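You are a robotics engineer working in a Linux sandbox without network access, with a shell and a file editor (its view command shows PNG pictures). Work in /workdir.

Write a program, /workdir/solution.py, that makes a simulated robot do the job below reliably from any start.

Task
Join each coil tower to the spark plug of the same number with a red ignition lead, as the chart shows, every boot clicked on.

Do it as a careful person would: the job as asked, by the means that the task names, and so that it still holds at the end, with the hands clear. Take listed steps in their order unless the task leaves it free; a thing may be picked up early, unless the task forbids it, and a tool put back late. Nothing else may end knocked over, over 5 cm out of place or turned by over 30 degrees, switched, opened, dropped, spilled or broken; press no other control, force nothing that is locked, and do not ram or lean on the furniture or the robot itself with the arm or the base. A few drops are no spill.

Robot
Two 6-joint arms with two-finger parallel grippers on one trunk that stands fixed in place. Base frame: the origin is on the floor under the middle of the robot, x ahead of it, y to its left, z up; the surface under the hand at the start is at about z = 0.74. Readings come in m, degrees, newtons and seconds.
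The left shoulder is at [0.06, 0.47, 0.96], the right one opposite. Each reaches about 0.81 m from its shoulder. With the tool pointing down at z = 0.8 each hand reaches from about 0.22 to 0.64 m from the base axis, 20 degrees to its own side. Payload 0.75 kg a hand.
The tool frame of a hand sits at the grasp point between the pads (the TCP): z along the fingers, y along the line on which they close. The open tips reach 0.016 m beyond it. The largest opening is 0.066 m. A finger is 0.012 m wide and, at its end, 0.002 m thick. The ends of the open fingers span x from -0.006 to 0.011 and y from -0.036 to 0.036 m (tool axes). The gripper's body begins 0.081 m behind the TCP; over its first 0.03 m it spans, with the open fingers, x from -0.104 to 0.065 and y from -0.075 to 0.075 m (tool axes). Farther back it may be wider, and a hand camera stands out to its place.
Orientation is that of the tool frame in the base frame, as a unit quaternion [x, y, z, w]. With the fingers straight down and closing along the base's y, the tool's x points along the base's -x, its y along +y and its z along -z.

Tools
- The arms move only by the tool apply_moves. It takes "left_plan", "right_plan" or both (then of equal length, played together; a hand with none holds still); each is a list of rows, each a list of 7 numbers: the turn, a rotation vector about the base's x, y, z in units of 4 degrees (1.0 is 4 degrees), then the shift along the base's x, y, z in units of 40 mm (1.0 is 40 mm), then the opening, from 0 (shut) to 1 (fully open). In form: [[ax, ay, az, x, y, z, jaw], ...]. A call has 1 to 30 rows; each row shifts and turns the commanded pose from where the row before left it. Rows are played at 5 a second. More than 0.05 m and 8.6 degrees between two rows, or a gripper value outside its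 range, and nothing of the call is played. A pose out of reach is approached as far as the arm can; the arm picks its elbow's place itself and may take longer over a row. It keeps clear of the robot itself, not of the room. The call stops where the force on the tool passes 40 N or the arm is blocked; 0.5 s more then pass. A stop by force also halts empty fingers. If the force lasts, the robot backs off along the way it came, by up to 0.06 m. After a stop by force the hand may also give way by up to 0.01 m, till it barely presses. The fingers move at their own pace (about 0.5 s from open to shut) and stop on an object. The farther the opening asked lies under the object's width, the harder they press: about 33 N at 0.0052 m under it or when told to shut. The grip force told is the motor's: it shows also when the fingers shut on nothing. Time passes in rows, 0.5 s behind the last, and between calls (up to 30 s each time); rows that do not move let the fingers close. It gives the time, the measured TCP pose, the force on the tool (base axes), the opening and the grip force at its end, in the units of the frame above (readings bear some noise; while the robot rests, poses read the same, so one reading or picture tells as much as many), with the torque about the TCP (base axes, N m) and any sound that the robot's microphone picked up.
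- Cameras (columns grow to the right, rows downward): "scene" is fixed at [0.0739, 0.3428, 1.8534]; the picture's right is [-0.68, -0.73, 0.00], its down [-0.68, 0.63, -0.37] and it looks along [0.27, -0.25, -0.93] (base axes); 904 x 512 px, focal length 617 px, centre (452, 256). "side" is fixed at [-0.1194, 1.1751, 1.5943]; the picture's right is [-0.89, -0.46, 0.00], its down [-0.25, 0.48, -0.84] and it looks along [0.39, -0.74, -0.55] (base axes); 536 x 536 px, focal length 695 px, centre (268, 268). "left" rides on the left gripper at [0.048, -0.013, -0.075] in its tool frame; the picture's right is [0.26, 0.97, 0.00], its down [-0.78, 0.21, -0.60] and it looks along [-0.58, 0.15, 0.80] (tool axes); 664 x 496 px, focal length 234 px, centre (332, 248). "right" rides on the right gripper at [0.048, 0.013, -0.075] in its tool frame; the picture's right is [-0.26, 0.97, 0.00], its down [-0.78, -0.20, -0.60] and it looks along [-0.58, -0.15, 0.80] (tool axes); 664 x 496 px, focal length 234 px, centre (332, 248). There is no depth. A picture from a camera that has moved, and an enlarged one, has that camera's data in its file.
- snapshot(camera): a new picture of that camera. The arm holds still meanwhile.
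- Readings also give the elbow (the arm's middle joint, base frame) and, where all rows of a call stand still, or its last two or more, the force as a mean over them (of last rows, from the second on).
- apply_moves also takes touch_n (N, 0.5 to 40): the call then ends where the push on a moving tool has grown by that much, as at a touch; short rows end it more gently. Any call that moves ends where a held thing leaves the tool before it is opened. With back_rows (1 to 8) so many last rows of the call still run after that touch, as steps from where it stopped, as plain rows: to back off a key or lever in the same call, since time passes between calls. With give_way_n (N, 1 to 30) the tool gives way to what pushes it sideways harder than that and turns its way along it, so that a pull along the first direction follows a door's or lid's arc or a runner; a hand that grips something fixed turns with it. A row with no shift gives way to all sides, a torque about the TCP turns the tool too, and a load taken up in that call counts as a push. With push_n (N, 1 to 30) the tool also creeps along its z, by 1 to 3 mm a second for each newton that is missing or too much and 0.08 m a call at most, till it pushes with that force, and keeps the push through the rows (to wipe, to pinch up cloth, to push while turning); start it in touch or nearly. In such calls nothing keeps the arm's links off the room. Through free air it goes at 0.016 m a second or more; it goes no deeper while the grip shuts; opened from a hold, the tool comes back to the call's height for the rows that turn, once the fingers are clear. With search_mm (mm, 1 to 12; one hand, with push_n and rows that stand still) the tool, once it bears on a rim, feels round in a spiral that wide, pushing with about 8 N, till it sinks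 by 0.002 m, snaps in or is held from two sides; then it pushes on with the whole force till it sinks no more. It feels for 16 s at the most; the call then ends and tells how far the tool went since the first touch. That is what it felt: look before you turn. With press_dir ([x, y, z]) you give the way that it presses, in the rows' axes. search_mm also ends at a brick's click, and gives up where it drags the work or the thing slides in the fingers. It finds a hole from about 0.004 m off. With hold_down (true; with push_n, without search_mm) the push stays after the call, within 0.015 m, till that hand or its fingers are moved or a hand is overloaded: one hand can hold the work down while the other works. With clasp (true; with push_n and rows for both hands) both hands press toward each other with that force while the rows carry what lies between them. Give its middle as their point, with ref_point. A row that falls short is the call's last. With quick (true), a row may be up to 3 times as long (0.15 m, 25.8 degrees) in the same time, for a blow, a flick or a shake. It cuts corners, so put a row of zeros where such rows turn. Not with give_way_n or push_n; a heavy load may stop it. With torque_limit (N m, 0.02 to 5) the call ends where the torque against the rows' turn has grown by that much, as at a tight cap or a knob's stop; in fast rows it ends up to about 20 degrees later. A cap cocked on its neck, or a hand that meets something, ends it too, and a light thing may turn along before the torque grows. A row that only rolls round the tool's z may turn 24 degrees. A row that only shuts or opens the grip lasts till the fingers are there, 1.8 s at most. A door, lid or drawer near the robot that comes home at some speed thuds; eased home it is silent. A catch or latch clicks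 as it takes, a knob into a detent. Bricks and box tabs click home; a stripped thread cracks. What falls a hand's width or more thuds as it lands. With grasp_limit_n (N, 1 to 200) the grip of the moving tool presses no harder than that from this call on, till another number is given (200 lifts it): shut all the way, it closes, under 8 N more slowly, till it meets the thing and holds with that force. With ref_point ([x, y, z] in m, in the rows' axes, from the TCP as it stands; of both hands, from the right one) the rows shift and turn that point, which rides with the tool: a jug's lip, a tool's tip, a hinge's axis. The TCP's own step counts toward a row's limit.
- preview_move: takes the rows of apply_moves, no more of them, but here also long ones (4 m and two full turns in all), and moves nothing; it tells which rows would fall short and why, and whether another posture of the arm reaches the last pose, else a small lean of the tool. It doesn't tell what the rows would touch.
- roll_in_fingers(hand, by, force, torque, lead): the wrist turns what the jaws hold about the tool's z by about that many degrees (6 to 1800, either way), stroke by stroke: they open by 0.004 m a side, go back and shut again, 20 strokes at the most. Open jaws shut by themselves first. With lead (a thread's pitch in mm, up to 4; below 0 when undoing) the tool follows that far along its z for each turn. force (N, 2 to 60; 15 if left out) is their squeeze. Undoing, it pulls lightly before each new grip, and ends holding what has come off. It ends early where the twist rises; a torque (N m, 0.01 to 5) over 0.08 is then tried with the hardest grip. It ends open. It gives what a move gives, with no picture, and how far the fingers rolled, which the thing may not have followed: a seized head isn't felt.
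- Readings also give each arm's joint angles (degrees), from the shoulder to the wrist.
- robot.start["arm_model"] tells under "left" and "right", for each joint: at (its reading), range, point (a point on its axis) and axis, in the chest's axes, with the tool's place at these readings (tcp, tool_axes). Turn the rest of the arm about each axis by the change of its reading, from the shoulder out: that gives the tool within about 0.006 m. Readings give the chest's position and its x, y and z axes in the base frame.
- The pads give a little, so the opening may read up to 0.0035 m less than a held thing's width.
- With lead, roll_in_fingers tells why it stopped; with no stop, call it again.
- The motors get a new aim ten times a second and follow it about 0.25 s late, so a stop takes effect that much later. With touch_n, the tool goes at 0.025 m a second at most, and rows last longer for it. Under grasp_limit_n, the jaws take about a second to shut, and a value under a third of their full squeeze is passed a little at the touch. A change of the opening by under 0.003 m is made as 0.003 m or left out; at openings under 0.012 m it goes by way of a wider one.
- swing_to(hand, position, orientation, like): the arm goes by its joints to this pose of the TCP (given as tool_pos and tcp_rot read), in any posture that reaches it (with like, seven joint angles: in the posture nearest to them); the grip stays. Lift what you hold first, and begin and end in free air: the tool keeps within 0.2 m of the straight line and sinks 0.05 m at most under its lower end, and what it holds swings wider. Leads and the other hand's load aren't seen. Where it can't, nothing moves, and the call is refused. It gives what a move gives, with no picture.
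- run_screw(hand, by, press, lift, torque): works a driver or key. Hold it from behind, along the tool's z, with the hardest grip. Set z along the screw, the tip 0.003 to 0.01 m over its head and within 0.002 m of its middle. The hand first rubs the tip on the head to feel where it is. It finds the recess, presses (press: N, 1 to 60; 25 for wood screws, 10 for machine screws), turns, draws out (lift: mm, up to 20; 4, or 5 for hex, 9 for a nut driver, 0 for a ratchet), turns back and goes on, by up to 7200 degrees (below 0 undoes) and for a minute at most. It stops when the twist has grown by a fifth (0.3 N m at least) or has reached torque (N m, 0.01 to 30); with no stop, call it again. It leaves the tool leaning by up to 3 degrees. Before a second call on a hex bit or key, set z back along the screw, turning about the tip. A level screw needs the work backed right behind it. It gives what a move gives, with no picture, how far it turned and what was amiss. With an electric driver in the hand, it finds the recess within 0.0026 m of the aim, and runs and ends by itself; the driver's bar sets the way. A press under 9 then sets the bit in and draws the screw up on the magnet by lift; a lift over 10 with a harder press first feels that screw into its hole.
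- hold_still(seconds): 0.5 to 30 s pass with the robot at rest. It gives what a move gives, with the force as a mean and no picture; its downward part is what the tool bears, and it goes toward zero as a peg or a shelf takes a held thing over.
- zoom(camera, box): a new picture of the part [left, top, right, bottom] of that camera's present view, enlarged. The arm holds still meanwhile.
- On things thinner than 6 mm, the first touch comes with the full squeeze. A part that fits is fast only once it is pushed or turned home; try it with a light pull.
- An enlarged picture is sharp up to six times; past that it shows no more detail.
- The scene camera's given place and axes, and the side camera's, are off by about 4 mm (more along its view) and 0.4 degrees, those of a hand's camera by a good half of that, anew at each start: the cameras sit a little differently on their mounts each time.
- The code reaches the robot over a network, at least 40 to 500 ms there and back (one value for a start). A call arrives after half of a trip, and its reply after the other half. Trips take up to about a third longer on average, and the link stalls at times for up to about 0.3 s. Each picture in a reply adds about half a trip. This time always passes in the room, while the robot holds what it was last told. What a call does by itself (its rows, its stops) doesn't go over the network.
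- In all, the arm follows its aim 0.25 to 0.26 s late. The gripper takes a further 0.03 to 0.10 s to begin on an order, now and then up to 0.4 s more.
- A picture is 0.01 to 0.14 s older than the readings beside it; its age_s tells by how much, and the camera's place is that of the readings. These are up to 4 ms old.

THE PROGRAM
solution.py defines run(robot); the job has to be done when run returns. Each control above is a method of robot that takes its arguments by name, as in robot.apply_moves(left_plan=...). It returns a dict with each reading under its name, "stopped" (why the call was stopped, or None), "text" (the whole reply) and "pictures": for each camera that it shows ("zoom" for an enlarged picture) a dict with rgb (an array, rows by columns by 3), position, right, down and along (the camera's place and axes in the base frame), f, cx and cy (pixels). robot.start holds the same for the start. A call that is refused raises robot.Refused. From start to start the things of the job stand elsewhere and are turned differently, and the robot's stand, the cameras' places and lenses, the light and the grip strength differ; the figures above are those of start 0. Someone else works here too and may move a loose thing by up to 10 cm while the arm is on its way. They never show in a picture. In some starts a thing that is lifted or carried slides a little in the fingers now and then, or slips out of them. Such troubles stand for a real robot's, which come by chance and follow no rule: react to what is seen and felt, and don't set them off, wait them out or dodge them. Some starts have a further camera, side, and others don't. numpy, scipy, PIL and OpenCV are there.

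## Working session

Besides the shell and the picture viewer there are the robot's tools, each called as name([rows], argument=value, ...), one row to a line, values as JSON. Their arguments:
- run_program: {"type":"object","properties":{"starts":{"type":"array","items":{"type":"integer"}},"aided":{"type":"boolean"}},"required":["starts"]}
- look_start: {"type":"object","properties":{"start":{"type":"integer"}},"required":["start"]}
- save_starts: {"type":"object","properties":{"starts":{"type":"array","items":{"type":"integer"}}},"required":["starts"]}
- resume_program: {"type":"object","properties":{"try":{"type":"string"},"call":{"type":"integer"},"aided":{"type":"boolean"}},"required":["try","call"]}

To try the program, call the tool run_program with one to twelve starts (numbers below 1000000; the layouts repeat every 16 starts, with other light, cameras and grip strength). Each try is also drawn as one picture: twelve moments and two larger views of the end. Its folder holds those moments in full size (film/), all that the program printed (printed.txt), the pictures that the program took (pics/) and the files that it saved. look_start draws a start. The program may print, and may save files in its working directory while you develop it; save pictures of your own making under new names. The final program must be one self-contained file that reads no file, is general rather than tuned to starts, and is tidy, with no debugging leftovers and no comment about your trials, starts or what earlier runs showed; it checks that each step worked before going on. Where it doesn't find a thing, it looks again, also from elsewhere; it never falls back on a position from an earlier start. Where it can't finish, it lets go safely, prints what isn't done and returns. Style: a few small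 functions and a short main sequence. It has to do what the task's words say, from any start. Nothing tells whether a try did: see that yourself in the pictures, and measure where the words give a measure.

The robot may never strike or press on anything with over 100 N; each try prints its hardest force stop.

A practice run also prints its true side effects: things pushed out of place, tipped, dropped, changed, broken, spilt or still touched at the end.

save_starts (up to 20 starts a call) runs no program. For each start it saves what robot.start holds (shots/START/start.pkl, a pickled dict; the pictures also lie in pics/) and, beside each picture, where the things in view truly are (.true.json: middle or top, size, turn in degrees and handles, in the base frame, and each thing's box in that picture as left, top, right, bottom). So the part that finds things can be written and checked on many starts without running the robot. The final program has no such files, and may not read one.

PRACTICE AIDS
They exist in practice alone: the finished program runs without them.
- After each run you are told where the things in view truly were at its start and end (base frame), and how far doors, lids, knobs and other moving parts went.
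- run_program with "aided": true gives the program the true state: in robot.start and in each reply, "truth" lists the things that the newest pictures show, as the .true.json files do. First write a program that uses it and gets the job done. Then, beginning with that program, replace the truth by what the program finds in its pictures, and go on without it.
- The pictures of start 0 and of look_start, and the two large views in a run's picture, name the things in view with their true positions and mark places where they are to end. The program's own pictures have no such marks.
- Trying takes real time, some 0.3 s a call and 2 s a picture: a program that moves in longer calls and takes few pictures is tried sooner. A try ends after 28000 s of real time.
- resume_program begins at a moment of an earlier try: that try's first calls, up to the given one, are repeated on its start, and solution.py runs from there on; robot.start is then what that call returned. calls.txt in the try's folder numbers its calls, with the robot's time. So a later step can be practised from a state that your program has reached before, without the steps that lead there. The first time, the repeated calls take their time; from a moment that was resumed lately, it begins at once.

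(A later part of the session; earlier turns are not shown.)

```bash
cd /workdir; cat src/50_overview*; cat src/20_models*; cat mk.sh; ls runs | tail -30
```

```text
# ---------------------------------------------------------------- the table from above

CELL, CORNER, LEAD_LEVEL = 1.5 * MM, np.array([0.1, -0.78]), TABLE + 0.007
LEAD_LENGTH, STEP = 0.495, 6 * MM
GREEN_SHARE, RED_SHARE, NEUTRAL_SHARE, LIGHT = range(4)
Boot = namedtuple("Boot", "kind pose")


def colour_layers(picture):
    """Per pixel: its shares of the table's green, of red and of neutral, and its relative brightness."""
    rgb = picture.blurred(0.8)
    hue, light = (rgb[..., 1] - rgb[..., 0]) / (rgb[..., 1] + rgb[..., 0] + 6), rgb.mean(-1)
    table = hue >= min(0.08, hue.max())
    hue = hue / max(0.1, np.median(hue[table]))
    green, red = np.clip((hue - 0.2) / 0.45, 0, 1), np.clip((-hue - 0.7) / 1.3, 0, 1)
    return np.dstack([green, red, 1 - green - red, light / (np.median(light[table]) + 1)])


def lattice(xs, ys):
    return np.array(list(product(xs, ys)), float) * MM


def laid(points, spots):
    """Points of the plane, laid at each of many spots (x, y, yaw in radians)."""
    turned_points = (points[:, 0] + 1j * points[:, 1]) * np.exp(1j * spots[:, 2:])
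    return np.dstack([turned_points.real, turned_points.imag]) + spots[:, None, :2]


class Overview:
    """A map of the table from (picture, hidden) views. What they do not show has no share of any colour."""

    def __init__(self, views, rig):
        grid = np.mgrid[:520, :1040].transpose(1, 2, 0) * CELL + CORNER
        self.layers, self.eye = np.zeros((520, 1040, 4), np.float32), views[0][0].pose[:3, 3]
        self.views = views  # DEV
        for picture, hidden in views:
            shown = ~(hidden | cover(rig.shape(), rig.pose, picture, 2))
            pixels = picture.pixels(np.dstack([grid, np.full(grid.shape[:2], LEAD_LEVEL)]))
            fresh = picture.holds(pixels, -1) & (self.layers[..., :3].sum(-1) < 0.99)
            self.layers[fresh] = sample(colour_layers(picture) * shown[..., None], pixels)[fresh]
        red = self.layers[..., RED_SHARE]
        self.toll = (1 - 0.6 * np.clip(1 - self.layers[..., GREEN_SHARE] - red, 0, 1)
                     - np.clip(1.15 * cv2.GaussianBlur(red, (0, 0), 1), 0, 1)).clip(0).astype(np.float32)
        self.table = self.find_table()
        self.boots = self.find_boots()

    @staticmethod
    def at(image, points):
        return sample(image, (points - CORNER)[..., ::-1] / CELL)

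    def find_table(self):
        """Per cell: how far it lies within the table's edge."""
        green = cv2.erode((self.layers[..., GREEN_SHARE] > 0.8).astype(np.uint8), np.ones((9, 9), np.uint8))
        inside = np.zeros_like(green)
        if green.any():
            cv2.fillConvexPoly(inside, cv2.convexHull(cv2.findNonZero(green)), 1)
        return cv2.distanceTransform(inside, cv2.DIST_L2, 3) * np.float32(CELL)

    def likeness(self, kind, spots):
        """How much each spot (x, y, yaw) looks like the middle of a boot with its lead."""
        half = kind.length / 2 / MM
        length = np.linspace(11 - half, half - 3, 6)
        body, flank, stub = (self.at(self.layers, laid(points, spots)).mean(1) for points in (
            lattice(length, (-5, 0, 5)), np.r_[lattice(length, (-14, 14)), lattice([half + 5] * 2, (-4, 4))],
            lattice(-half - np.array([3, 6, 9, 12]), [0])))
        light = body[:, LIGHT] / (flank[:, LIGHT] + 0.05)
        shade = np.clip((light - 0.72) / 0.3 if kind is GREY else (0.72 - light) / 0.15, -1, 1)
        unseen = 1 - stub[:, :3].sum(1)
        return ((body[:, NEUTRAL_SHARE] + 0.3 * body[:, RED_SHARE] - body[:, GREEN_SHARE]).clip(0)
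                * (flank[:, GREEN_SHARE] + 0.7 * flank[:, RED_SHARE] + 0.5 * (1 - flank[:, :3].sum(1)))
                * (0.1 + 0.9 * stub[:, RED_SHARE] + 0.5 * unseen) * (0.75 + 0.25 * shade))

    def find_boots(self):
        """The loose boots, the clearest first."""
        neutral, green, red = (cv2.blur(self.layers[..., layer], (size, size)) for layer, size in (
            (NEUTRAL_SHARE, 7), (GREEN_SHARE, 25), (RED_SHARE, 81)))
        middles = np.argwhere((neutral > 0.55) & (green > 0.1) & (red > 0.001) & (self.table > 0)) * CELL + CORNER
        if not len(middles):
            return []
        spots = np.c_[np.repeat(middles, 48, 0), np.tile(np.radians(np.arange(48) * 7.5), len(middles))]
        batches = np.array_split(spots, 1 + len(spots) // 10000)
        scores, boots = np.hstack([[self.likeness(kind, batch) for kind in KINDS] for batch in batches]), []
        while scores.max() > 0.35:
            row, best = np.unravel_index(scores.argmax(), scores.shape)
            kind, (x, y, yaw) = KINDS[row], spots[best]
            note("boot", kind, spots[best], scores[:, best])  # DEV
            boots.append(Boot(kind, ahead(frame([x, y, TABLE + kind.radius], heading(np.degrees(yaw))), kind.length / 2)))
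            along, across = np.abs((spots[:, :2] - [x, y]) @ heading(np.degrees(yaw))[:2, :2]).T
            scores[:, (along < kind.length / 2 + 0.008) & (across < 0.012)] = 0
        return boots

    def at_level(self, point, level):
        """The point at another height that the camera would see in the same place."""
        return self.eye + (point - self.eye) * (level - self.eye[2]) / (point[2] - self.eye[2])

    def tail(self, boot):
        """Where on the map a boot's lead begins, and its direction (radians)."""
        seen = self.at_level(place(boot.pose, [-boot.kind.length, 0, 0]), LEAD_LEVEL)
        return np.r_[seen[:2], np.radians(yaw_of(-boot.pose[:3, 0]))]

    def follow(self, boot, length):
        """Follows a lead from its boot. Yields, step by step, the likeliest paths and their costs."""
        bends = np.radians([-28, -18, -10, -4, 0, 4, 10, 18, 28])
        start = self.tail(boot)
        paths = np.c_[laid(lattice([0], range(-4, 5, 2)), start[None])[0], np.full(5, start[2])][:, None]
        costs = np.zeros(5)
        for _ in range(int(length / STEP)):
            angles = (paths[:, -1, 2:] + bends).ravel()
            way = STEP * np.c_[np.cos(angles), np.sin(angles)]
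            points = np.repeat(paths[:, -1, :2], len(bends), 0) + way
            costs = (costs[:, None] + 2.0 * bends ** 2).ravel() + self.at(self.toll, np.stack([points, points - way / 2], 1)).mean(1)
            order = costs.argsort()
            cells = np.round(np.c_[points / (2.5 * MM), angles % (2 * np.pi) / 0.12][order]) @ [1e6, 1e3, 1]
            keep = order[np.sort(np.unique(cells, return_index=True)[1])[:1500]]
            paths = np.concatenate([paths[keep // len(bends)], np.c_[points, angles][keep, None]], 1)
            costs = costs[keep]
            yield paths, costs

    def links(self, boot, others):
        """The cost of the best path of a lead's length from a boot to each of some others."""
        best = np.full(len(others), np.inf)
        for paths, costs in self.follow(boot, 1.15 * LEAD_LENGTH):
            excess = (paths.shape[1] - 1) * STEP / LEAD_LENGTH - 1
            for index, end in enumerate(map(self.tail, others) if excess > -0.2 else ()):
                miss = norm(paths[:, -1, :2] - end[:2], axis=1) / STEP + 2 * (1 + np.cos(paths[:, -1, 2] - end[2]))
                total = costs + miss + (excess / 0.06) ** 2
                if total.min() < best[index]: self.dev[id(boot), index] = paths[total.argmin()]  # DEV
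                best[index] = min(best[index], total.min())
        return best

    def leads(self, count):
        """The boots of up to count loose leads: two each, or one where the other is hidden."""
        greys, blacks = ([boot for boot in self.boots if boot.kind is kind] for kind in KINDS)
        costs = np.array([self.links(boot, blacks) for boot in greys]).reshape(len(greys), len(blacks))
        matches = sorted(zip(*linear_sum_assignment(costs)), key=lambda match: costs[match])
        leads = [[greys[row], blacks[column]] for row, column in matches]
        return (leads + [[boot] for boot in self.boots if not any(boot is end for lead in leads for end in lead)])[:count]
    dev = {}  # DEV


# ---------------------------------------------------------------- shapes (mm)

# The rig's x is the way a boot is pushed, from the tips of the posts; its z is 0 at their axes.
TABLE, POST_HEIGHT = 0.74, 0.05
Kind = namedtuple("Kind", "name side posts face seat radius length hold profile")
GREY = Kind("tower", 1, (165, 125, 85, 45), 27.9, 0.0207, 0.0096, 0.044, 0.020,
            [(0, 10.1), (3.1, 10.2), (4.2, 9.6), (29.4, 9.6), (31.1, 10.2), (33, 10.2), (40, 5.2), (44, 4.8)])
BLACK = Kind("plug", -1, (-35, -80, -125, -170), 51.8, 0.030, 0.0086, 0.060, 0.034,
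             [(0, 9.1), (3.2, 9.2), (4.2, 8.6), (45.2, 8.6), (46.7, 9.3), (48.7, 9.3), (56, 5.2), (60, 4.8)])
KINDS = GREY, BLACK
DIGITS = {
    1: [(-1.6, 9.8), (-6.3, 6.8), (-6.3, 3.6), (-1.6, 6.4), (-1.6, -6.7), (-6.4, -6.7), (-6.4, -9.7), (7, -9.7),
        (7, -6.7), (2.4, -6.7), (2.4, 9.8)],
    2: [(-3.9, 9), (-5.8, 7.2), (-6.8, 4.1), (-3.1, 3.9), (-2.3, 5.8), (-0.2, 6.7), (1.8, 5.9), (2.3, 4.2), (1.4, 2),
        (-4, -2.8), (-6, -5.3), (-7.1, -7.3), (-7.1, -9.8), (6.3, -9.8), (6.3, -6.7), (-2.5, -6.7), (-1.1, -4.8),
        (4, -0.5), (5.6, 1.7), (6.2, 4.5), (5.4, 7.4), (3.7, 8.9), (-0.3, 9.9)],
    3: [(-0.3, 9.9), (-3.7, 9.2), (-6, 7.4), (-6.9, 4.5), (-3.2, 4.2), (-2.3, 6.2), (-0.3, 6.8), (1.6, 5.9), (2.2, 4.2),
        (1.3, 2.3), (-2.4, 1.8), (-2.4, -1.3), (0.4, -1.5), (2, -2.3), (2.6, -4), (1.6, -6), (-0.6, -6.6), (-2.6, -5.8),
        (-3.5, -3.7), (-7.4, -4.1), (-6.4, -7.1), (-4.3, -8.9), (-0.5, -9.8), (3.6, -9), (5.8, -6.9), (6.5, -3.9),
        (5.5, -1.3), (2.5, 0.2), (5.2, 2), (6.1, 4.7), (5.4, 7.4), (3.4, 9.2)],
    4: [(0.9, 9.9), (-7.6, -2.7), (-7.6, -5.7), (1.2, -5.7), (1.2, -9.8), (5, -9.8), (5, -5.7), (7.6, -5.7), (7.6, -2.7),
        (5, -2.7), (5, 9.9)]}


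def block(x, y, z, rounding=0):
    corners = np.array(list(product(x, y, z)), float)
    inward = np.sign(corners.mean(0) - corners)[:, None]
    arc = unit(np.array(list(product(range(3), repeat=3))[1:], float)) if rounding else np.zeros((1, 3))
    return (corners[:, None] + rounding * inward * (1 - arc)).reshape(-1, 3) * MM


def turned(profile, y=0):
    """A solid of revolution about x, from (x, radius) pairs."""
    angles = np.arange(32) * np.pi / 16
    return np.concatenate([np.c_[np.full(32, x), y + r * np.cos(angles), r * np.sin(angles)] for x, r in profile]) * MM


def digit_shape(kind, y, number):
    points = np.array(DIGITS[number])
    corners = np.c_[np.full(len(points), kind.face), y - 0.2 - points[:, 0], 29.8 + points[:, 1]] * MM
    return Part(corners, BRIGHT if kind is GREY else DARK, f"digit {y}", True)


def rig_shape(numbers):
    """The rig; numbers maps the y of a post to the digit over it, where that is known."""
    spans = [(y, y + 51.1) for y in np.arange(-4, 4) * 51.1]
    parts = [Part(block((24.5, 124), span, (-49.8, -41.4)), DULL, "base") for span in spans]
    parts += [Part(block((84, 90.2), span, (-41.4, 71.4)), RED, "back") for span in spans]
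    parts += [Part(block((84, 84), (-85, 85), (53.2, 69.4)), BRIGHT, "label"),
              Part(block((51.8, 84), (-194.6, -9.9), (-41.4, 46), 3.2), NEUTRAL, "head"),
              Part(block((27.9, 84), (20.2, 189.6), (-41.4, 45.9), 6), DULL, "coil"),
              Part(block((39, 74), (50, 159), (45.9, 51)), None, "lid")]
    parts += [digit_shape(kind, y, numbers[y]) for kind in KINDS for y in kind.posts if y in numbers]
    for y in GREY.posts:
        parts += [Part(turned([(4.4, 4.7), (7.3, 6.2), (20.7, 6.2)], y), BRIGHT, f"post {y}"),
                  Part(turned([(0, 2.6), (0.5, 3), (4.4, 3)], y), BRASS, f"tip {y}")]
    for y in BLACK.posts:
        parts += [Part(turned([(4.2, 3.3), (9.7, 5.2), (36.2, 5.2)], y), BRIGHT, f"post {y}"),
                  Part(turned([(-2, 3.2), (4.2, 3.2)], y), None, f"tip {y}")]
    return parts


def boot_shape(kind, opening=1.0):
    """A boot, squashed to the jaws' opening, and the start of its lead. x points out of its mouth."""
    rings, squash = [(-x, r) for x, r in kind.profile], min(1, (opening + 0.3 * MM) / (2 * kind.radius))
    parts = [Part(turned(rings[a:b]) * [1, squash, 1], NEUTRAL, "boot") for a, b in ((0, 3), (2, 4), (3, 7), (6, 8))]
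    return parts + [Part(turned([(rings[-1][0], 3.8), (rings[-1][0] - 10, 4.5)]), None, "lead")]


def finger_shapes(opening):
    """Both fingers in the tool's frame."""
    blade = np.array([(-1.9, 0, 15.2), (7.9, 0, 15.2), (-1.9, 2.2, 15.2), (7.9, 2.2, 15.2), (18.9, 5.7, -38.5),
                      (18.9, 24.9, -38.5), (-25.2, 6.1, -53.3), (-25.2, 26.2, -53.3)]) * MM
    knuckle = turned([(7.1, 8.9), (26.2, 8.9)])[:, [1, 0, 2]] + np.array([18.1, 0, -50.6]) * MM
    pieces = (blade, DULL), (knuckle, DULL), (block((-22, 19.5), (6, 26.2), (-72, -55)), None)
    return [Part((points + [0, opening / 2, 0]) * [1, side, 1], cue, f"finger {side}")
            for side in (-1, 1) for points, cue in pieces]
#!/bin/sh
# mk.sh eN : dev build with logger ; mk.sh : final build
cd /workdir
if [ -n "$1" ]; then cat src/*.py | sed 's/^def run(robot):/def real_run(robot):/' > solution.py; cat dev/logger.py dev/$1.py >> solution.py; else cat src/*.py | grep -v "# DEV$" > solution.py; fi
python3 -m py_compile solution.py && wc -l solution.py
023_start16
024_start21
025_start16
026_start32
026_start36
026_start38
026_start41
027_start48
027_start49
027_start51
027_start54
027_start58
027_start60
027_start62
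027_start63
028_start64
028_start65
028_start68
028_start69
028_start70
028_start71
028_start72
028_start73
028_start74
028_start75
028_start78
028_start79
029_start0
029_start12
030_start79
```

```bash
cd /workdir; cat src/10_vision*; ls dev src; cat dev/tr.sh
```

```text
# ---------------------------------------------------------------- geometry

def turn(vector):
    """Rotation matrix of a rotation vector."""
    return cv2.Rodrigues(np.asarray(vector, float))[0]


def turn_of(matrix):
    """Rotation vector of a rotation matrix."""
    return Rotation.from_matrix(matrix).as_rotvec()


def frame(position=(0, 0, 0), axes=np.eye(3)):
    pose = np.eye(4)
    pose[:3, :3], pose[:3, 3] = axes, position
    return pose


def heading(yaw, pitch=0.0, roll=0.0):
    """Axes whose x points along yaw, raised by pitch, and rolled about itself (degrees)."""
    return Rotation.from_euler("ZXY", [yaw, roll, -pitch], degrees=True).as_matrix()


def yaw_of(vector):
    return np.degrees(np.arctan2(vector[1], vector[0]))


def place(pose, points):
    return np.asarray(points, float) @ pose[:3, :3].T + pose[:3, 3]


def gap(pose, goal):
    """The shift and the turn, in base axes, that take a pose to a goal."""
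    return np.r_[goal[:3, 3] - pose[:3, 3], turn_of(goal[:3, :3] @ pose[:3, :3].T)]


def moved(pose, way):
    return frame(pose[:3, 3] + way[:3], turn(way[3:]) @ pose[:3, :3])


def unit(vector):
    return vector / np.maximum(norm(vector, axis=-1, keepdims=True), 1e-12)


class Picture:
    """A picture with the pose and lens of its camera; pixel centres lie at whole numbers."""

    def __init__(self, data):
        self.rgb = data["rgb"].astype(np.float32)
        self.size = np.array(self.rgb.shape[1::-1])
        self.f, self.centre = data["f"], np.array([data["cx"], data["cy"]]) - 0.5
        axes = np.column_stack([data["right"], data["down"], data["along"]])
        self.pose = frame(data["position"], Rotation.from_matrix(axes).as_matrix())

    def local(self, points):
        return (np.asarray(points) - self.pose[:3, 3]) @ self.pose[:3, :3]

    def pixels(self, points):
        local = self.local(points)
        return self.centre + self.f * local[..., :2] / np.maximum(local[..., 2:], 1e-4)

    def holds(self, pixels, margin=0):
        return ((pixels >= margin) & (pixels <= self.size - 1 - margin)).all(-1)

    def blurred(self, sigma):
        return cv2.GaussianBlur(self.rgb, (0, 0), sigma)


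def sample(image, pixels):
    """The image's values at a two-dimensional array of pixel positions."""
    return cv2.remap(image, pixels.astype(np.float32), None, cv2.INTER_LINEAR, borderMode=cv2.BORDER_REPLICATE)


# ---------------------------------------------------------------- fitting outlines to pictures

# A part is a convex solid or a flat polygon. Its cue lists the changes of colour that may be
# met on leaving it; a part without a cue only hides others. Later parts hide earlier ones.
Part = namedtuple("Part", "points cue name flat", defaults=[False])
Edges = namedtuple("Edges", "points normals cues names")
Fit = namedtuple("Fit", "pose share spread")

LIGHTER, GREENER, YELLOWER = np.array([[1 / 3, 1 / 3, 1 / 3], [-1.5, 2, -0.5], [0.5, 0.5, -1]])
BRIGHT, DARK, RED, BRASS = ([cue] * 4 for cue in (-LIGHTER, LIGHTER, GREENER / 2, -YELLOWER))
NEUTRAL = [GREENER, -GREENER / 2, LIGHTER / 2, -LIGHTER / 2]
DULL = [GREENER, -GREENER / 2, LIGHTER / 2, LIGHTER / 2]


def outline(parts, pose, picture, hidden=None, spacing=4):
    """The visible points of the parts' outlines, with their outward normals in the picture."""
    owner = np.full(picture.size[::-1], -1, np.int16)
    ranks, found = {}, []
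    for part in parts:
        world = place(pose, part.points[:, :3])
        corners = picture.pixels(world)
        if picture.local(world)[:, 2].min() < 0.004 or (corners.max(0) < 0).any() or (corners.min(0) > picture.size).any():
            continue
        ring = np.arange(len(corners)) if part.flat else cv2.convexHull(corners.astype(np.float32), returnPoints=False)[:, 0]
        if cv2.contourArea(corners[ring].astype(np.float32), True) < 0:
            ring = ring[::-1]
        rank = ranks.setdefault(part.name, len(ranks))
        cv2.fillPoly(owner, [np.round(corners[ring] * 4).astype(np.int32)], rank, shift=2)
        if part.cue is not None:
            sides = corners[np.roll(ring, -1)] - corners[ring]
            ends = np.r_[0, np.cumsum(norm(sides, axis=1))]
            along = np.arange(spacing / 2, ends[-1], spacing)
            side = np.searchsorted(ends, along) - 1
            share = ((along - ends[side]) / np.diff(ends)[side])[:, None]
            points = part.points[ring[side]] * (1 - share) + part.points[np.roll(ring, -1)[side]] * share
            found.append((points, unit(sides[side])[:, ::-1] * [1, -1], np.tile(part.cue, (len(side), 1, 1)), np.full(len(side), rank)))
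    if not found:
        return Edges(np.zeros((0, 3)), np.zeros((0, 2)), np.zeros((0, 4, 3)), np.array([], str))
    if hidden is not None:
        owner[hidden] = len(ranks)
    points, normals, cues, rank = map(np.concatenate, zip(*found))
    pixels = picture.pixels(place(pose, points[:, :3]))
    inner, outer = (owner[tuple(np.clip(np.round(pixels + k * normals), 0, picture.size - 1).astype(int).T[::-1])] for k in (-1, 2))
    seen = picture.holds(pixels, 4) & (inner <= rank) & (outer < rank)
    return Edges(points[seen], normals[seen], cues[seen].astype(np.float32), np.array(list(ranks))[rank[seen]])


def cover(parts, pose, picture, margin=0):
    """The pixels that convex parts take up."""
    mask = np.zeros(picture.size[::-1], np.uint8)
    for part in parts:
        corners = np.clip(picture.pixels(place(pose, part.points[:, :3])), -3e4, 3e4)
        cv2.fillConvexPoly(mask, cv2.convexHull(np.round(corners).astype(np.int32)), 1)
    return cv2.dilate(mask, np.ones((2 * margin + 1,) * 2, np.uint8)) > 0


def contrast(inside, outside, cues):
    """How strongly the colour changes from inside to outside in a way that the cues allow."""
    change = ((outside - inside) @ cues.transpose(0, 2, 1)).max(-1)
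    return change / ((inside + outside).mean(-1, keepdims=True).mean(1) / 2 + 25)


def search(parts, poses, picture, hidden=None, blur=2.0, count=250):
    """Of poses that lie close together, the one whose outline suits the picture best, and its score."""
    edges = outline(parts, poses[len(poses) // 2], picture)
    if len(edges.points) < 10:
        return poses[len(poses) // 2], 0.0
    pick = slice(None, None, 1 + len(edges.points) // count)
    points, step, cues = edges.points[pick], edges.normals[pick, None] * blur, edges.cues[pick]
    image, scores = picture.blurred(blur / 2), []
    shown = np.ones(image.shape[:2], np.float32) if hidden is None else np.float32(~hidden)
    for batch in np.array_split(poses, 1 + len(poses) // 2000):
        pixels = picture.pixels((batch[:, :3, :3] @ points.T + batch[:, :3, 3:]).transpose(2, 0, 1))
        inside, outside = sample(image, pixels - step), sample(image, pixels + step)
        change = ((outside - inside) @ cues.transpose(0, 2, 1)).max(-1) / ((inside + outside).mean(-1) / 2 + 25)
        seen = sample(shown, pixels) * picture.holds(pixels)
        scores.append((np.tanh(change / 0.3) * seen).mean(0) / np.maximum(seen.mean(0), 0.7))
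    scores = np.concatenate(scores)
    return poses[scores.argmax()], scores.max()


def pose_grid(pose, shifts, step, turns=(0,), axis=(0, 0, 1)):
    """Poses round a given one: shifted along up to three base vectors and turned about its origin."""
    offsets = np.zeros((1, 3))
    for shift in np.asarray(shifts, float):
        count = int(round(norm(shift) / step))
        offsets = (offsets[:, None] + np.linspace(-1, 1, 2 * count + 1)[:, None] * shift).reshape(-1, 3)
    poses = np.array([frame(pose[:3, 3], turn(np.radians(angle) * np.asarray(axis)) @ pose[:3, :3]) for angle in turns])
    poses = np.repeat(poses, len(offsets), 0)
    poses[:, :3, 3] += np.tile(offsets, (len(turns), 1))
    return poses


def swings(picture, most):
    """Turns of the room about a camera, by up to so many degrees about each of its axes."""
    angles = np.arange(-most, most + 0.1, 0.75)
    turns = np.tile(np.eye(4), (len(angles) ** 2 * len(angles[::2]), 1, 1))
    turns[:, :3, :3] = Rotation.from_rotvec(list(product(angles, angles, angles[::2])), degrees=True).as_matrix()
    return picture.pose @ turns @ inv(picture.pose)


def match(edges, pose, picture, image, reach):
    """For each outline point: the pixel of the picture's edge near it, and that edge's weight."""
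    pixels = picture.pixels(place(pose, edges.points[:, :3]))
    offsets = np.arange(-reach - 2, reach + 2.1, 0.5)
    line = pixels[:, None] + offsets[:, None] * edges.normals[:, None]
    across = edges.normals[:, None, ::-1] * [1, -1]
    colours = sum(sample(image, line + k * across) for k in (-1.5, 0, 1.5)) / 3
    strength = contrast(colours[:, :-6], colours[:, 6:], edges.cues)
    before, middle, after = strength[:, :-2], strength[:, 1:-1], strength[:, 2:]
    offsets = offsets[4:-4]
    merit = np.where((middle > before) & (middle >= after), middle, 0) * np.exp(-0.7 * (offsets / reach) ** 2)
    best = np.arange(len(pixels)), merit.argmax(1)
    bend = np.minimum(before[best] - 2 * middle[best] + after[best], -1e-6)
    offset = offsets[best[1]] + 0.25 * np.clip((before[best] - after[best]) / bend, -1, 1)
    return pixels + offset[:, None] * edges.normals, np.clip((merit[best] - 0.04) / 0.16, 0, 1)


def refine(parts, start, views, sigma, prior=None, reaches=(8, 5, 3, 3)):
    """Fits a pose to the edges in (picture, hidden) views. sigma: how far it may differ from the
    prior, as shifts (m) along and turns (degrees) about its own axes."""
    pose, prior = start, start if prior is None else prior
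    firmness = np.diag(1 / np.r_[sigma[:3], np.radians(sigma[3:])] ** 2)
    images = [picture.blurred(0.8) for picture, _ in views]
    for reach in reaches:
        sets = []
        for (picture, hidden), image in zip(views, images):
            edges = outline(parts, pose, picture, hidden)
            if len(edges.points):
                sets.append((picture, edges, *match(edges, pose, picture, image, reach)))
        if not sets:
            return Fit(start, 0.0, inv(firmness))
        for scale in reach * np.array([1, 0.6, 0.4, 0.3]):
            slope, miss, weight = map(np.concatenate, zip(*[(*misfit(pose, *s[:3]), s[3]) for s in sets]))
            weight = weight / (1 + (miss / scale) ** 2) ** 2
            certainty = slope.T * (weight / EDGE_NOISE ** 2)
            back = inv(pose) @ prior
            spread = inv(certainty @ slope + firmness)
            step = spread @ (certainty @ miss + firmness @ np.r_[back[:3, 3], turn_of(back[:3, :3])])
            pose = pose @ frame(step[:3], turn(step[3:]))
    return Fit(pose, weight.mean(), spread)


def misfit(pose, picture, edges, targets):
    """How the outline points move along their normals as the pose changes, and how far they have to."""
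    points = edges.points[:, :3]
    world = place(pose, points)
    local = picture.local(world)
    slope = np.c_[edges.normals, -(edges.normals * local[:, :2]).sum(1) / local[:, 2]] * picture.f / local[:, 2:]
    slope = slope @ picture.pose[:3, :3].T @ pose[:3, :3]
    return np.c_[slope, np.cross(points, slope)], ((targets - picture.pixels(world)) * edges.normals).sum(1)


dev:
__pycache__
a2.py
arm.py
ba1.py
ba2.py
ba3.py
ba4.py
ba5.py
ba6.py
ba7.py
ba8.py
base.py
calls.py
cams.pkl
dump.py
e1.py
e10.py
e11.py
e12.py
e13.py
e14.py
e15.py
e2.py
e3.py
e4.py
e5.py
e6.py
e7.py
e8.py
e9.py
ed.py
fin.pkl
full.py
index.py
k1.py
k2.py
k3.py
lib.py
logger.py
mdl.py
mon.py
obs_027_start48.pkl
obs_027_start49.pkl
obs_027_start51.pkl
obs_027_start54.pkl
obs_027_start58.pkl
obs_027_start60.pkl
obs_027_start62.pkl
obs_027_start63.pkl
replay.py
res.py
rig.pkl
rigp.pkl
rigs.pkl
src_ctx4a
src_ctx5a
src_ctx6a
src_ctx7a
state.py
states
strip.py
t1.py
t10.py
t11.py
t12.py
t13.py
t14.py
t15.py
t16.py
t17.py
t18.py
t19.py
t2.py
t20.py
t21.py
t3.py
t4.py
t5.py
t6.py
t7.py
t8.py
t9.py
tr.sh
util.py
wide.pkl

src:
00_head.py
10_vision.py
20_models.py
30_hand.py
40_rig.py
50_overview.py
60_plan.py
70_steps.py
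90_main.py
#!/bin/sh
grep -v "^  push\|^sight\|^$" /workdir/runs/$1*/trace.txt | sed 's/ t None//; s/ views . chk.*//; s/  */ /g' | cut -c1-${2:-130}
```

```bash
cd /workdir; grep -n "push\|comes\|falls\|caught" runs/030_start79/trace.txt | grep -n -B1 -A1 " -[0-9]" | cut -c1-200 | head -90; cat dev/logger.py | head -120
```

```text
1:6:  push 22 -4 [20.7 -0.5  0.1] [ 0.6  0.1 -0. ] [-3.1  5.   2.5] 0.0187 
2:7:  push 23 -7 [20.8 -0.7  0. ] [0.5 0.2 0. ] [ 5.7 -2.4  6.3] 0.0187 
3:8:  push 24 -10 [20.7 -0.8  0.1] [0.5 0.3 0.1] [4.3 3.4 1.4] 0.0187 
4:9:  push 25 -13 [20.6 -0.6  0.1] [0.5 0.2 0.1] [5.6 4.8 1.8] 0.0187 
5:10:  push 26 -16 [20.6 -0.9 -0. ] [0.3 0.2 0.2] [11.3  2.   5.9] 0.0187 
6:11:  push 27 -19 [20.4 -1.1 -0. ] [0.2 0.3 0.3] [14.1  2.3  5.1] 0.0187 
7:12:  push 28 -22 [20.3 -1.1  0. ] [0.3 0.3 0.2] [18.8  0.8  5.3] 0.0187 
8:13:  push 29 -25 [19.7 -1.3  0.1] [0.4 0.2 0.1] [18.8  1.9  7.3] 0.0187 
9:14:  push 30 -28 [18.1 -1.3  0. ] [0.1 0.1 0.1] [20.8 -0.4  7.5] 0.0187 
10:15:  push 31 -31 [ 2.9 -3.8 -5.9] [-0.  -1.8  1.2] [10.   6.4 10.4] 0.0187 pop
11:16:  push 32 -34 [-49.5 -27.3 -26.5] [-3.2 -4.6  1.9] [ 7.  -4.7  0.6] 0.0187 
12-17:the left hand falls short
13:80:  push 221 2 [ 7.  -0.8  0.3] [ 0.2  0.3 -0.1] [-6.7 -4.1 -0.4] 0.0168 
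14:81:  push 222 4 [10.3  1.3  1.4] [0.4 0.6 0.3] [-3.9 -0.3 -2. ] 0.0168 
15:82:  push 223 6 [13.2  1.5  1.1] [0.6 0.6 0.3] [-10.4  -3.4  -1.9] 0.0168 
16:83:  push 224 8 [15.1  1.9  1.2] [0.8 0.5 0. ] [-11.1  -2.3   0.1] 0.0168 
17:84:  push 225 10 [18.3  1.9  1.2] [0.6 0.5 0.2] [-13.9  -3.1  -0.6] 0.0168 
18:85:  push 226 12 [21.5  2.1  1.3] [0.6 0.6 0.1] [-17.9  -5.3  -0.3] 0.0168 
19:86:  push 227 14 [22.3  2.2  1.3] [ 0.6  0.4 -0. ] [-22.8  -6.1   1.1] 0.0168 
20:87:  push 228 16 [22.7  2.3  1.2] [ 0.7  0.3 -0.1] [-24.2  -5.6   1.9] 0.0168 
21:88:  push 229 18 [23.   2.4  1.2] [0.7 0.3 0.1] [-27.3  -8.6   1.6] 0.0168 
22:89:  push 230 20 [23.2  2.5  1.2] [0.7 0.3 0.1] [-25.8  -3.9   2.6] 0.0168 
23:90:  push 231 22 [23.4  2.6  1.2] [0.7 0.3 0.1] [-23.3  -2.    1. ] 0.0168 
24:91:  push 232 24 [23.6  2.9  1.3] [0.7 0.3 0.1] [-26.5  -2.7   1.6] 0.0168 
25:92:  push 233 26 [27.4  2.7  1.3] [0.6 0.7 0.3] [-25.4  -1.4  -1.3] 0.0168 
26:93:  push 234 28 [31.1  2.7  1.5] [0.4 0.8 0.3] [-35.4  -5.3  -0.9] 0.0168 snap
27:94:  push 235 30 [31.6  3.2  1.3] [ 0.8  0.4 -0. ] [-38.2  -9.1   2.7] 0.0168 
28:95:  push 236 0 [31.2  1.9  1.1] [ 0.7  0.2 -0.1] [-5.3 -4.6  0.2] 0.0168 
29:101:  push 262 -4 [30.9  0.8  2.5] [0.2 0.3 0.6] [-3.6 -6.4  5.7] 0.0168 
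30:102:  push 263 -7 [30.8  0.7  2.5] [0.1 0.3 0.2] [ 1.3 -5.8  3. ] 0.0168 
31:103:  push 264 -10 [30.8  0.5  2.4] [0.  0.2 0.1] [ 5.6 -4.1  3.8] 0.0168 
32:104:  push 265 -13 [30.8  0.3  2.4] [-0.1  0.2  0.2] [ 8.3 -3.   4.8] 0.0168 
33:105:  push 266 -16 [30.8  0.2  2.3] [-0.1  0.2  0.2] [ 8.  -5.7  5.9] 0.0168 
34:106:  push 267 -19 [30.7  0.4  2.5] [0.  0.1 0.1] [10.5 -6.5  3.3] 0.0168 
35:107:  push 268 -22 [30.7  0.2  2.5] [-0.   0.2  0. ] [16.9 -3.8  6.1] 0.0168 
36:108:  push 269 -25 [30.6  0.   2.3] [-0.1  0.2  0.3] [19.3 -2.7  7. ] 0.0168 
37:109:  push 270 -28 [30.4 -0.   2.4] [0.  0.1 0.1] [21.6 -0.8  5.4] 0.0168 
38:110:  push 271 -31 [29.2 -0.3  2.1] [ 0.  -0.   0.2] [21.8  0.7  6.3] 0.0168 
39:111:  push 272 -34 [26.9 -0.2  1.5] [-0.2 -0.4  0.4] [20.6 -1.4  8.7] 0.0168 
40:112:  push 273 -37 [24.5 -0.2  1.4] [-0.2 -0.6  0.5] [24.8  1.6  8.1] 0.0168 
41:119:  push 300 -4 [30.1  0.2  0.3] [-0.1 -0.3  0.1] [-0.9 -2.2  1.8] 0.0168 
42:120:  push 301 -7 [30.1  0.2  0.3] [-0.  -0.3  0.1] [ 2.5 -2.   3.5] 0.0168 
43:121:  push 302 -10 [30.1  0.1  0.3] [-0.  -0.3  0.1] [ 2.7 -5.8  2. ] 0.0168 
44:122:  push 303 -13 [30.1 -0.   0.2] [-0.1 -0.4  0.1] [ 6.3 -5.   3. ] 0.0168 
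45:123:  push 304 -16 [30.  -0.1  0.3] [-0.2 -0.5  0. ] [ 8.5 -4.4  1.3] 0.0168 
46:124:  push 305 -19 [30.  -0.3 -0.1] [-0.2 -0.5  0. ] [13.2 -2.4  3.6] 0.0168 
47:125:  push 306 -22 [30.  -0.4 -0.1] [-0.2 -0.5  0. ] [16.7 -1.9  3.4] 0.0168 
48:126:  push 307 -25 [30.  -0.5 -0.2] [-0.2 -0.5  0. ] [17.1 -4.4  5.3] 0.0168 
49:127:  push 308 -28 [29.9 -0.5 -0.2] [-0.2 -0.5  0. ] [19.8 -2.3  4.8] 0.0168 
50:128:  push 309 -31 [23.1 -0.  -1.6] [-0.3 -1.3 -0.1] [14.7 -3.9 10.3] 0.0168 
51:129:  push 310 -34 [-43.4  43.5 -22.6] [ 5.3 -5.1 -1. ] [0.8 1.7 1.8] 0.0168 pop
52:229:  push 637 2 [ 6.9 -0.5  1.8] [-0.3  0.1  0.1] [-7.2 -5.   0.5] 0.0168 
53:230:  push 638 4 [7.8 0.4 1.8] [-0.1  0.1  0.3] [-9.  -3.4  0.7] 0.0168 
54:231:  push 639 6 [11.   0.9  1.6] [-0.1  0.3  0.6] [-3.2  0.9 -1.6] 0.0168 
55:232:  push 640 8 [13.5  1.1  1.5] [-0.   0.2  0.3] [-9.7 -2.6 -0.7] 0.0168 
56:233:  push 641 10 [14.9  1.4  1.4] [0.1 0.3 0.3] [-14.7  -4.8  -1.2] 0.0168 
57:234:  push 642 12 [17.8  1.3  1.6] [-0.   0.5  0.4] [-13.5  -0.7  -1.4] 0.0168 
58:235:  push 643 14 [20.1  1.6  1.6] [0.2 0.6 0.4] [-15.7  -3.8  -2.3] 0.0168 
59:236:  push 644 16 [21.4  1.8  1.6] [0.2 0.4 0.3] [-21.3  -5.   -0.8] 0.0168 
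60:237:  push 645 18 [22.   2.   1.6] [0.3 0.3 0.2] [-22.4  -5.9  -1. ] 0.0168 
61:238:  push 646 20 [22.8  2.2  1.5] [0.2 0.4 0.3] [-27.1  -6.6   0.4] 0.0168 
62:239:  push 647 22 [24.3  2.1  1.6] [0.1 0.4 0.3] [-27.   -5.7   1.2] 0.0168 
63:240:  push 648 24 [27.2  2.4  1.6] [0.3 0.5 0.4] [-27.3  -3.3  -2.7] 0.0168 
64:241:  push 649 26 [30.1  2.4  1.8] [0.2 0.7 0.6] [-27.1  -2.6  -2.4] 0.0168 snap
65:242:  push 650 28 [30.5  2.5  1.7] [0.3 0.4 0.2] [-33.8  -6.9   1. ] 0.0168 
66:243:  push 651 0 [30.2  1.4  1.5] [0.1 0.3 0.1] [-3.6 -3.3  5.5] 0.0168 
67:266:  push 723 -4 [30.7  1.3  2.3] [0.2 0.3 0.2] [-0.1 -4.1  1.6] 0.0168 
68:267:  push 724 -7 [30.7  1.2  2.2] [0.2 0.3 0.2] [ 3.7 -2.3  3.5] 0.0168 
69:268:  push 725 -10 [30.6  1.1  2.2] [0.2 0.2 0.1] [ 6.6 -1.9  2.8] 0.0168 
70:269:  push 726 -13 [30.4  1.1  2.2] [0.2 0.2 0.1] [ 8.8 -1.4  4.6] 0.0168 
71:270:  push 727 -16 [30.4  0.9  2.2] [0.1 0.2 0.2] [ 9.9 -1.8  6.6] 0.0168 
72:271:  push 728 -19 [30.2  0.8  2.2] [0.1 0.1 0.2] [12.5 -5.3  2.9] 0.0168 
73:272:  push 729 -22 [30.2  0.6  2. ] [-0.   0.1  0.3] [19.3  0.3  5.7] 0.0168 
74:273:  push 730 -25 [30.1  0.5  2.1] [0.2 0.2 0.1] [18.5 -3.1  5.6] 0.0168 
75:274:  push 731 -28 [29.5  0.4  1.8] [ 0.1 -0.   0.3] [19.6 -2.5  6.2] 0.0168 
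76:275:  push 732 -31 [26.9  0.3  1.2] [ 0.1 -0.3  0.4] [19.8 -0.9  7.9] 0.0168 
77:276:  push 733 -34 [24.9  0.2  1. ] [-0.  -0.5  0.3] [25.6  2.7  7. ] 0.0168 
78:277:  push 734 -37 [22.1  0.4  0.6] [-0.1 -0.8  0.4] [20.6 -0.6  9.2] 0.0168 
79:298:  push 782 -4 [29.4  0.8  2.5] [0.1 0.2 0. ] [ 0.  -2.3  2.1] 0.0168 
80:299:  push 783 -7 [29.4  0.6  2.5] [0.1 0.2 0. ] [ 3.3 -1.8  2.2] 0.0168 
81:300:  push 784 -10 [29.3  0.4  2.5] [-0.1  0.2 -0. ] [ 7.1 -2.   2.2] 0.0168 
82:301:  push 785 -13 [28.9  0.3  2.5] [-0.1  0.2 -0.1] [ 7.8 -3.1  3.5] 0.0168 
83:302:  push 786 -16 [27.7  0.1  2.3] [-0.1 -0.1 -0.3] [ 8.9 -4.   5.3] 0.0168 
84:303:  push 787 -19 [27.2  0.   2.2] [-0.1 -0.1 -0.3] [11.8 -3.5  8.9] 0.0168 
85:304:  push 788 -22 [26.2 -0.1  2.1] [-0.4 -0.3 -0.4] [16.1 -1.2  8.3] 0.0168 
86:305:  push 789 -25 [16.3  1.3 -1.5] [-0.2 -1.3 -0.9] [10.7 -6.1 10.3] 0.0168 pop
87:306:  push 790 -28 [-43.3  42.  -17.4] [ 5.  -3.7 -1. ] [1.5 1.7 1.4] 0.0168 
88:344:  push 942 2 [7.8 1.4 0.7] [-0.1  0.3 -2.1] [-9.3  3.9 -0.1] 0.0197 
89:345:  push 943 4 [ 9.7  0.4 -0.1] [ 0.1  0.2 -2. ] [-12.2   5.   -0.2] 0.0197 
90:346:  push 944 6 [10.9  0.6  0. ] [ 0.1  0.2 -2. ] [-13.    3.   -0.8] 0.0197 


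import pickle, time
np.set_printoptions(precision=4, suppress=True, linewidth=200)
class Logged:
    def __init__(s, robot):
        s.r, s.start, s.Refused, s.log = robot, robot.start, robot.Refused, []
    def __getattr__(s, name):
        def call(**kw):
            r = getattr(s.r, name)(**kw)
            s.log.append((name, kw, {k: v for k, v in r.items() if k != 'pictures'}))
            if r.get('stopped'): print('STOP', len(s.log), r['stopped'])
            return r
        return call
    def save(s): pickle.dump((s.log, {k: v for k, v in s.start.items() if k != 'pictures'}), open('log.pkl', 'wb'))
def ypr(T):
    e = Rotation.from_matrix(T[:3, :3]).as_euler('ZXY', degrees=True); return np.round([e[0], -e[2], e[1]], 1)
def show(h, tag=''):
    print(tag, len(h.robot.log), h.name, 't', h.reply['time_s'], h.pose[:3, 3], ypr(h.pose @ DOWN), 'F', h.reading('force'), 'w', h.opening, h.reading('joint angles'))
def dump(im, name): cv2.imwrite(name, im)
def draw(parts,T,pic,hid=None,im=None,gamma=.7):
    if im is None: im=np.ascontiguousarray((255*(pic.rgb/255)**gamma).astype(np.uint8)[:,:,::-1])
    e=outline(parts,T,pic,hid)
    if len(e.points):
        t,w=match(e,T,pic,pic.blurred(.8),3);J,m=misfit(T,pic,e,t)
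        for q,a,b in zip(pic.pixels(place(T,e.points[:,:3])),w,m): cv2.circle(im,tuple(np.round(q).astype(int)),1,(0,255,255) if a>.3 and abs(b)<1.2 else (255,0,255),-1)
    return im
def run(robot):
    robot = Logged(robot)
    try: experiment(robot)
    finally: robot.save()
N = [0]
def rel(A, B):
    D = inv(A) @ B; return f'{np.round(D[:3, 3] * 1000, 1)} {ypr(D)}'
def dbg(im, tag):
    N[0] += 1; cv2.imwrite(f'd{N[0]:03d}_{tag}.jpg', im); return N[0]
def note(what, *a):
    if what == 'sight':
        spot, fit, pic, hid, rig, h = a; P = inv(rig.pose) @ spot
        print('sight', dbg(draw(rig.shape(), fit.pose, pic, hid), 'sight'), h.name[0], round(P[1, 3] * 1000), round(fit.share, 2), rel(rig.pose @ P, fit.pose @ P), np.round(np.degrees(h.offsets[:7]), 1))
    elif what == 'digits': print('sight digits', np.round(a[0].ratings, 2))
    else: note2(what, *a)
```

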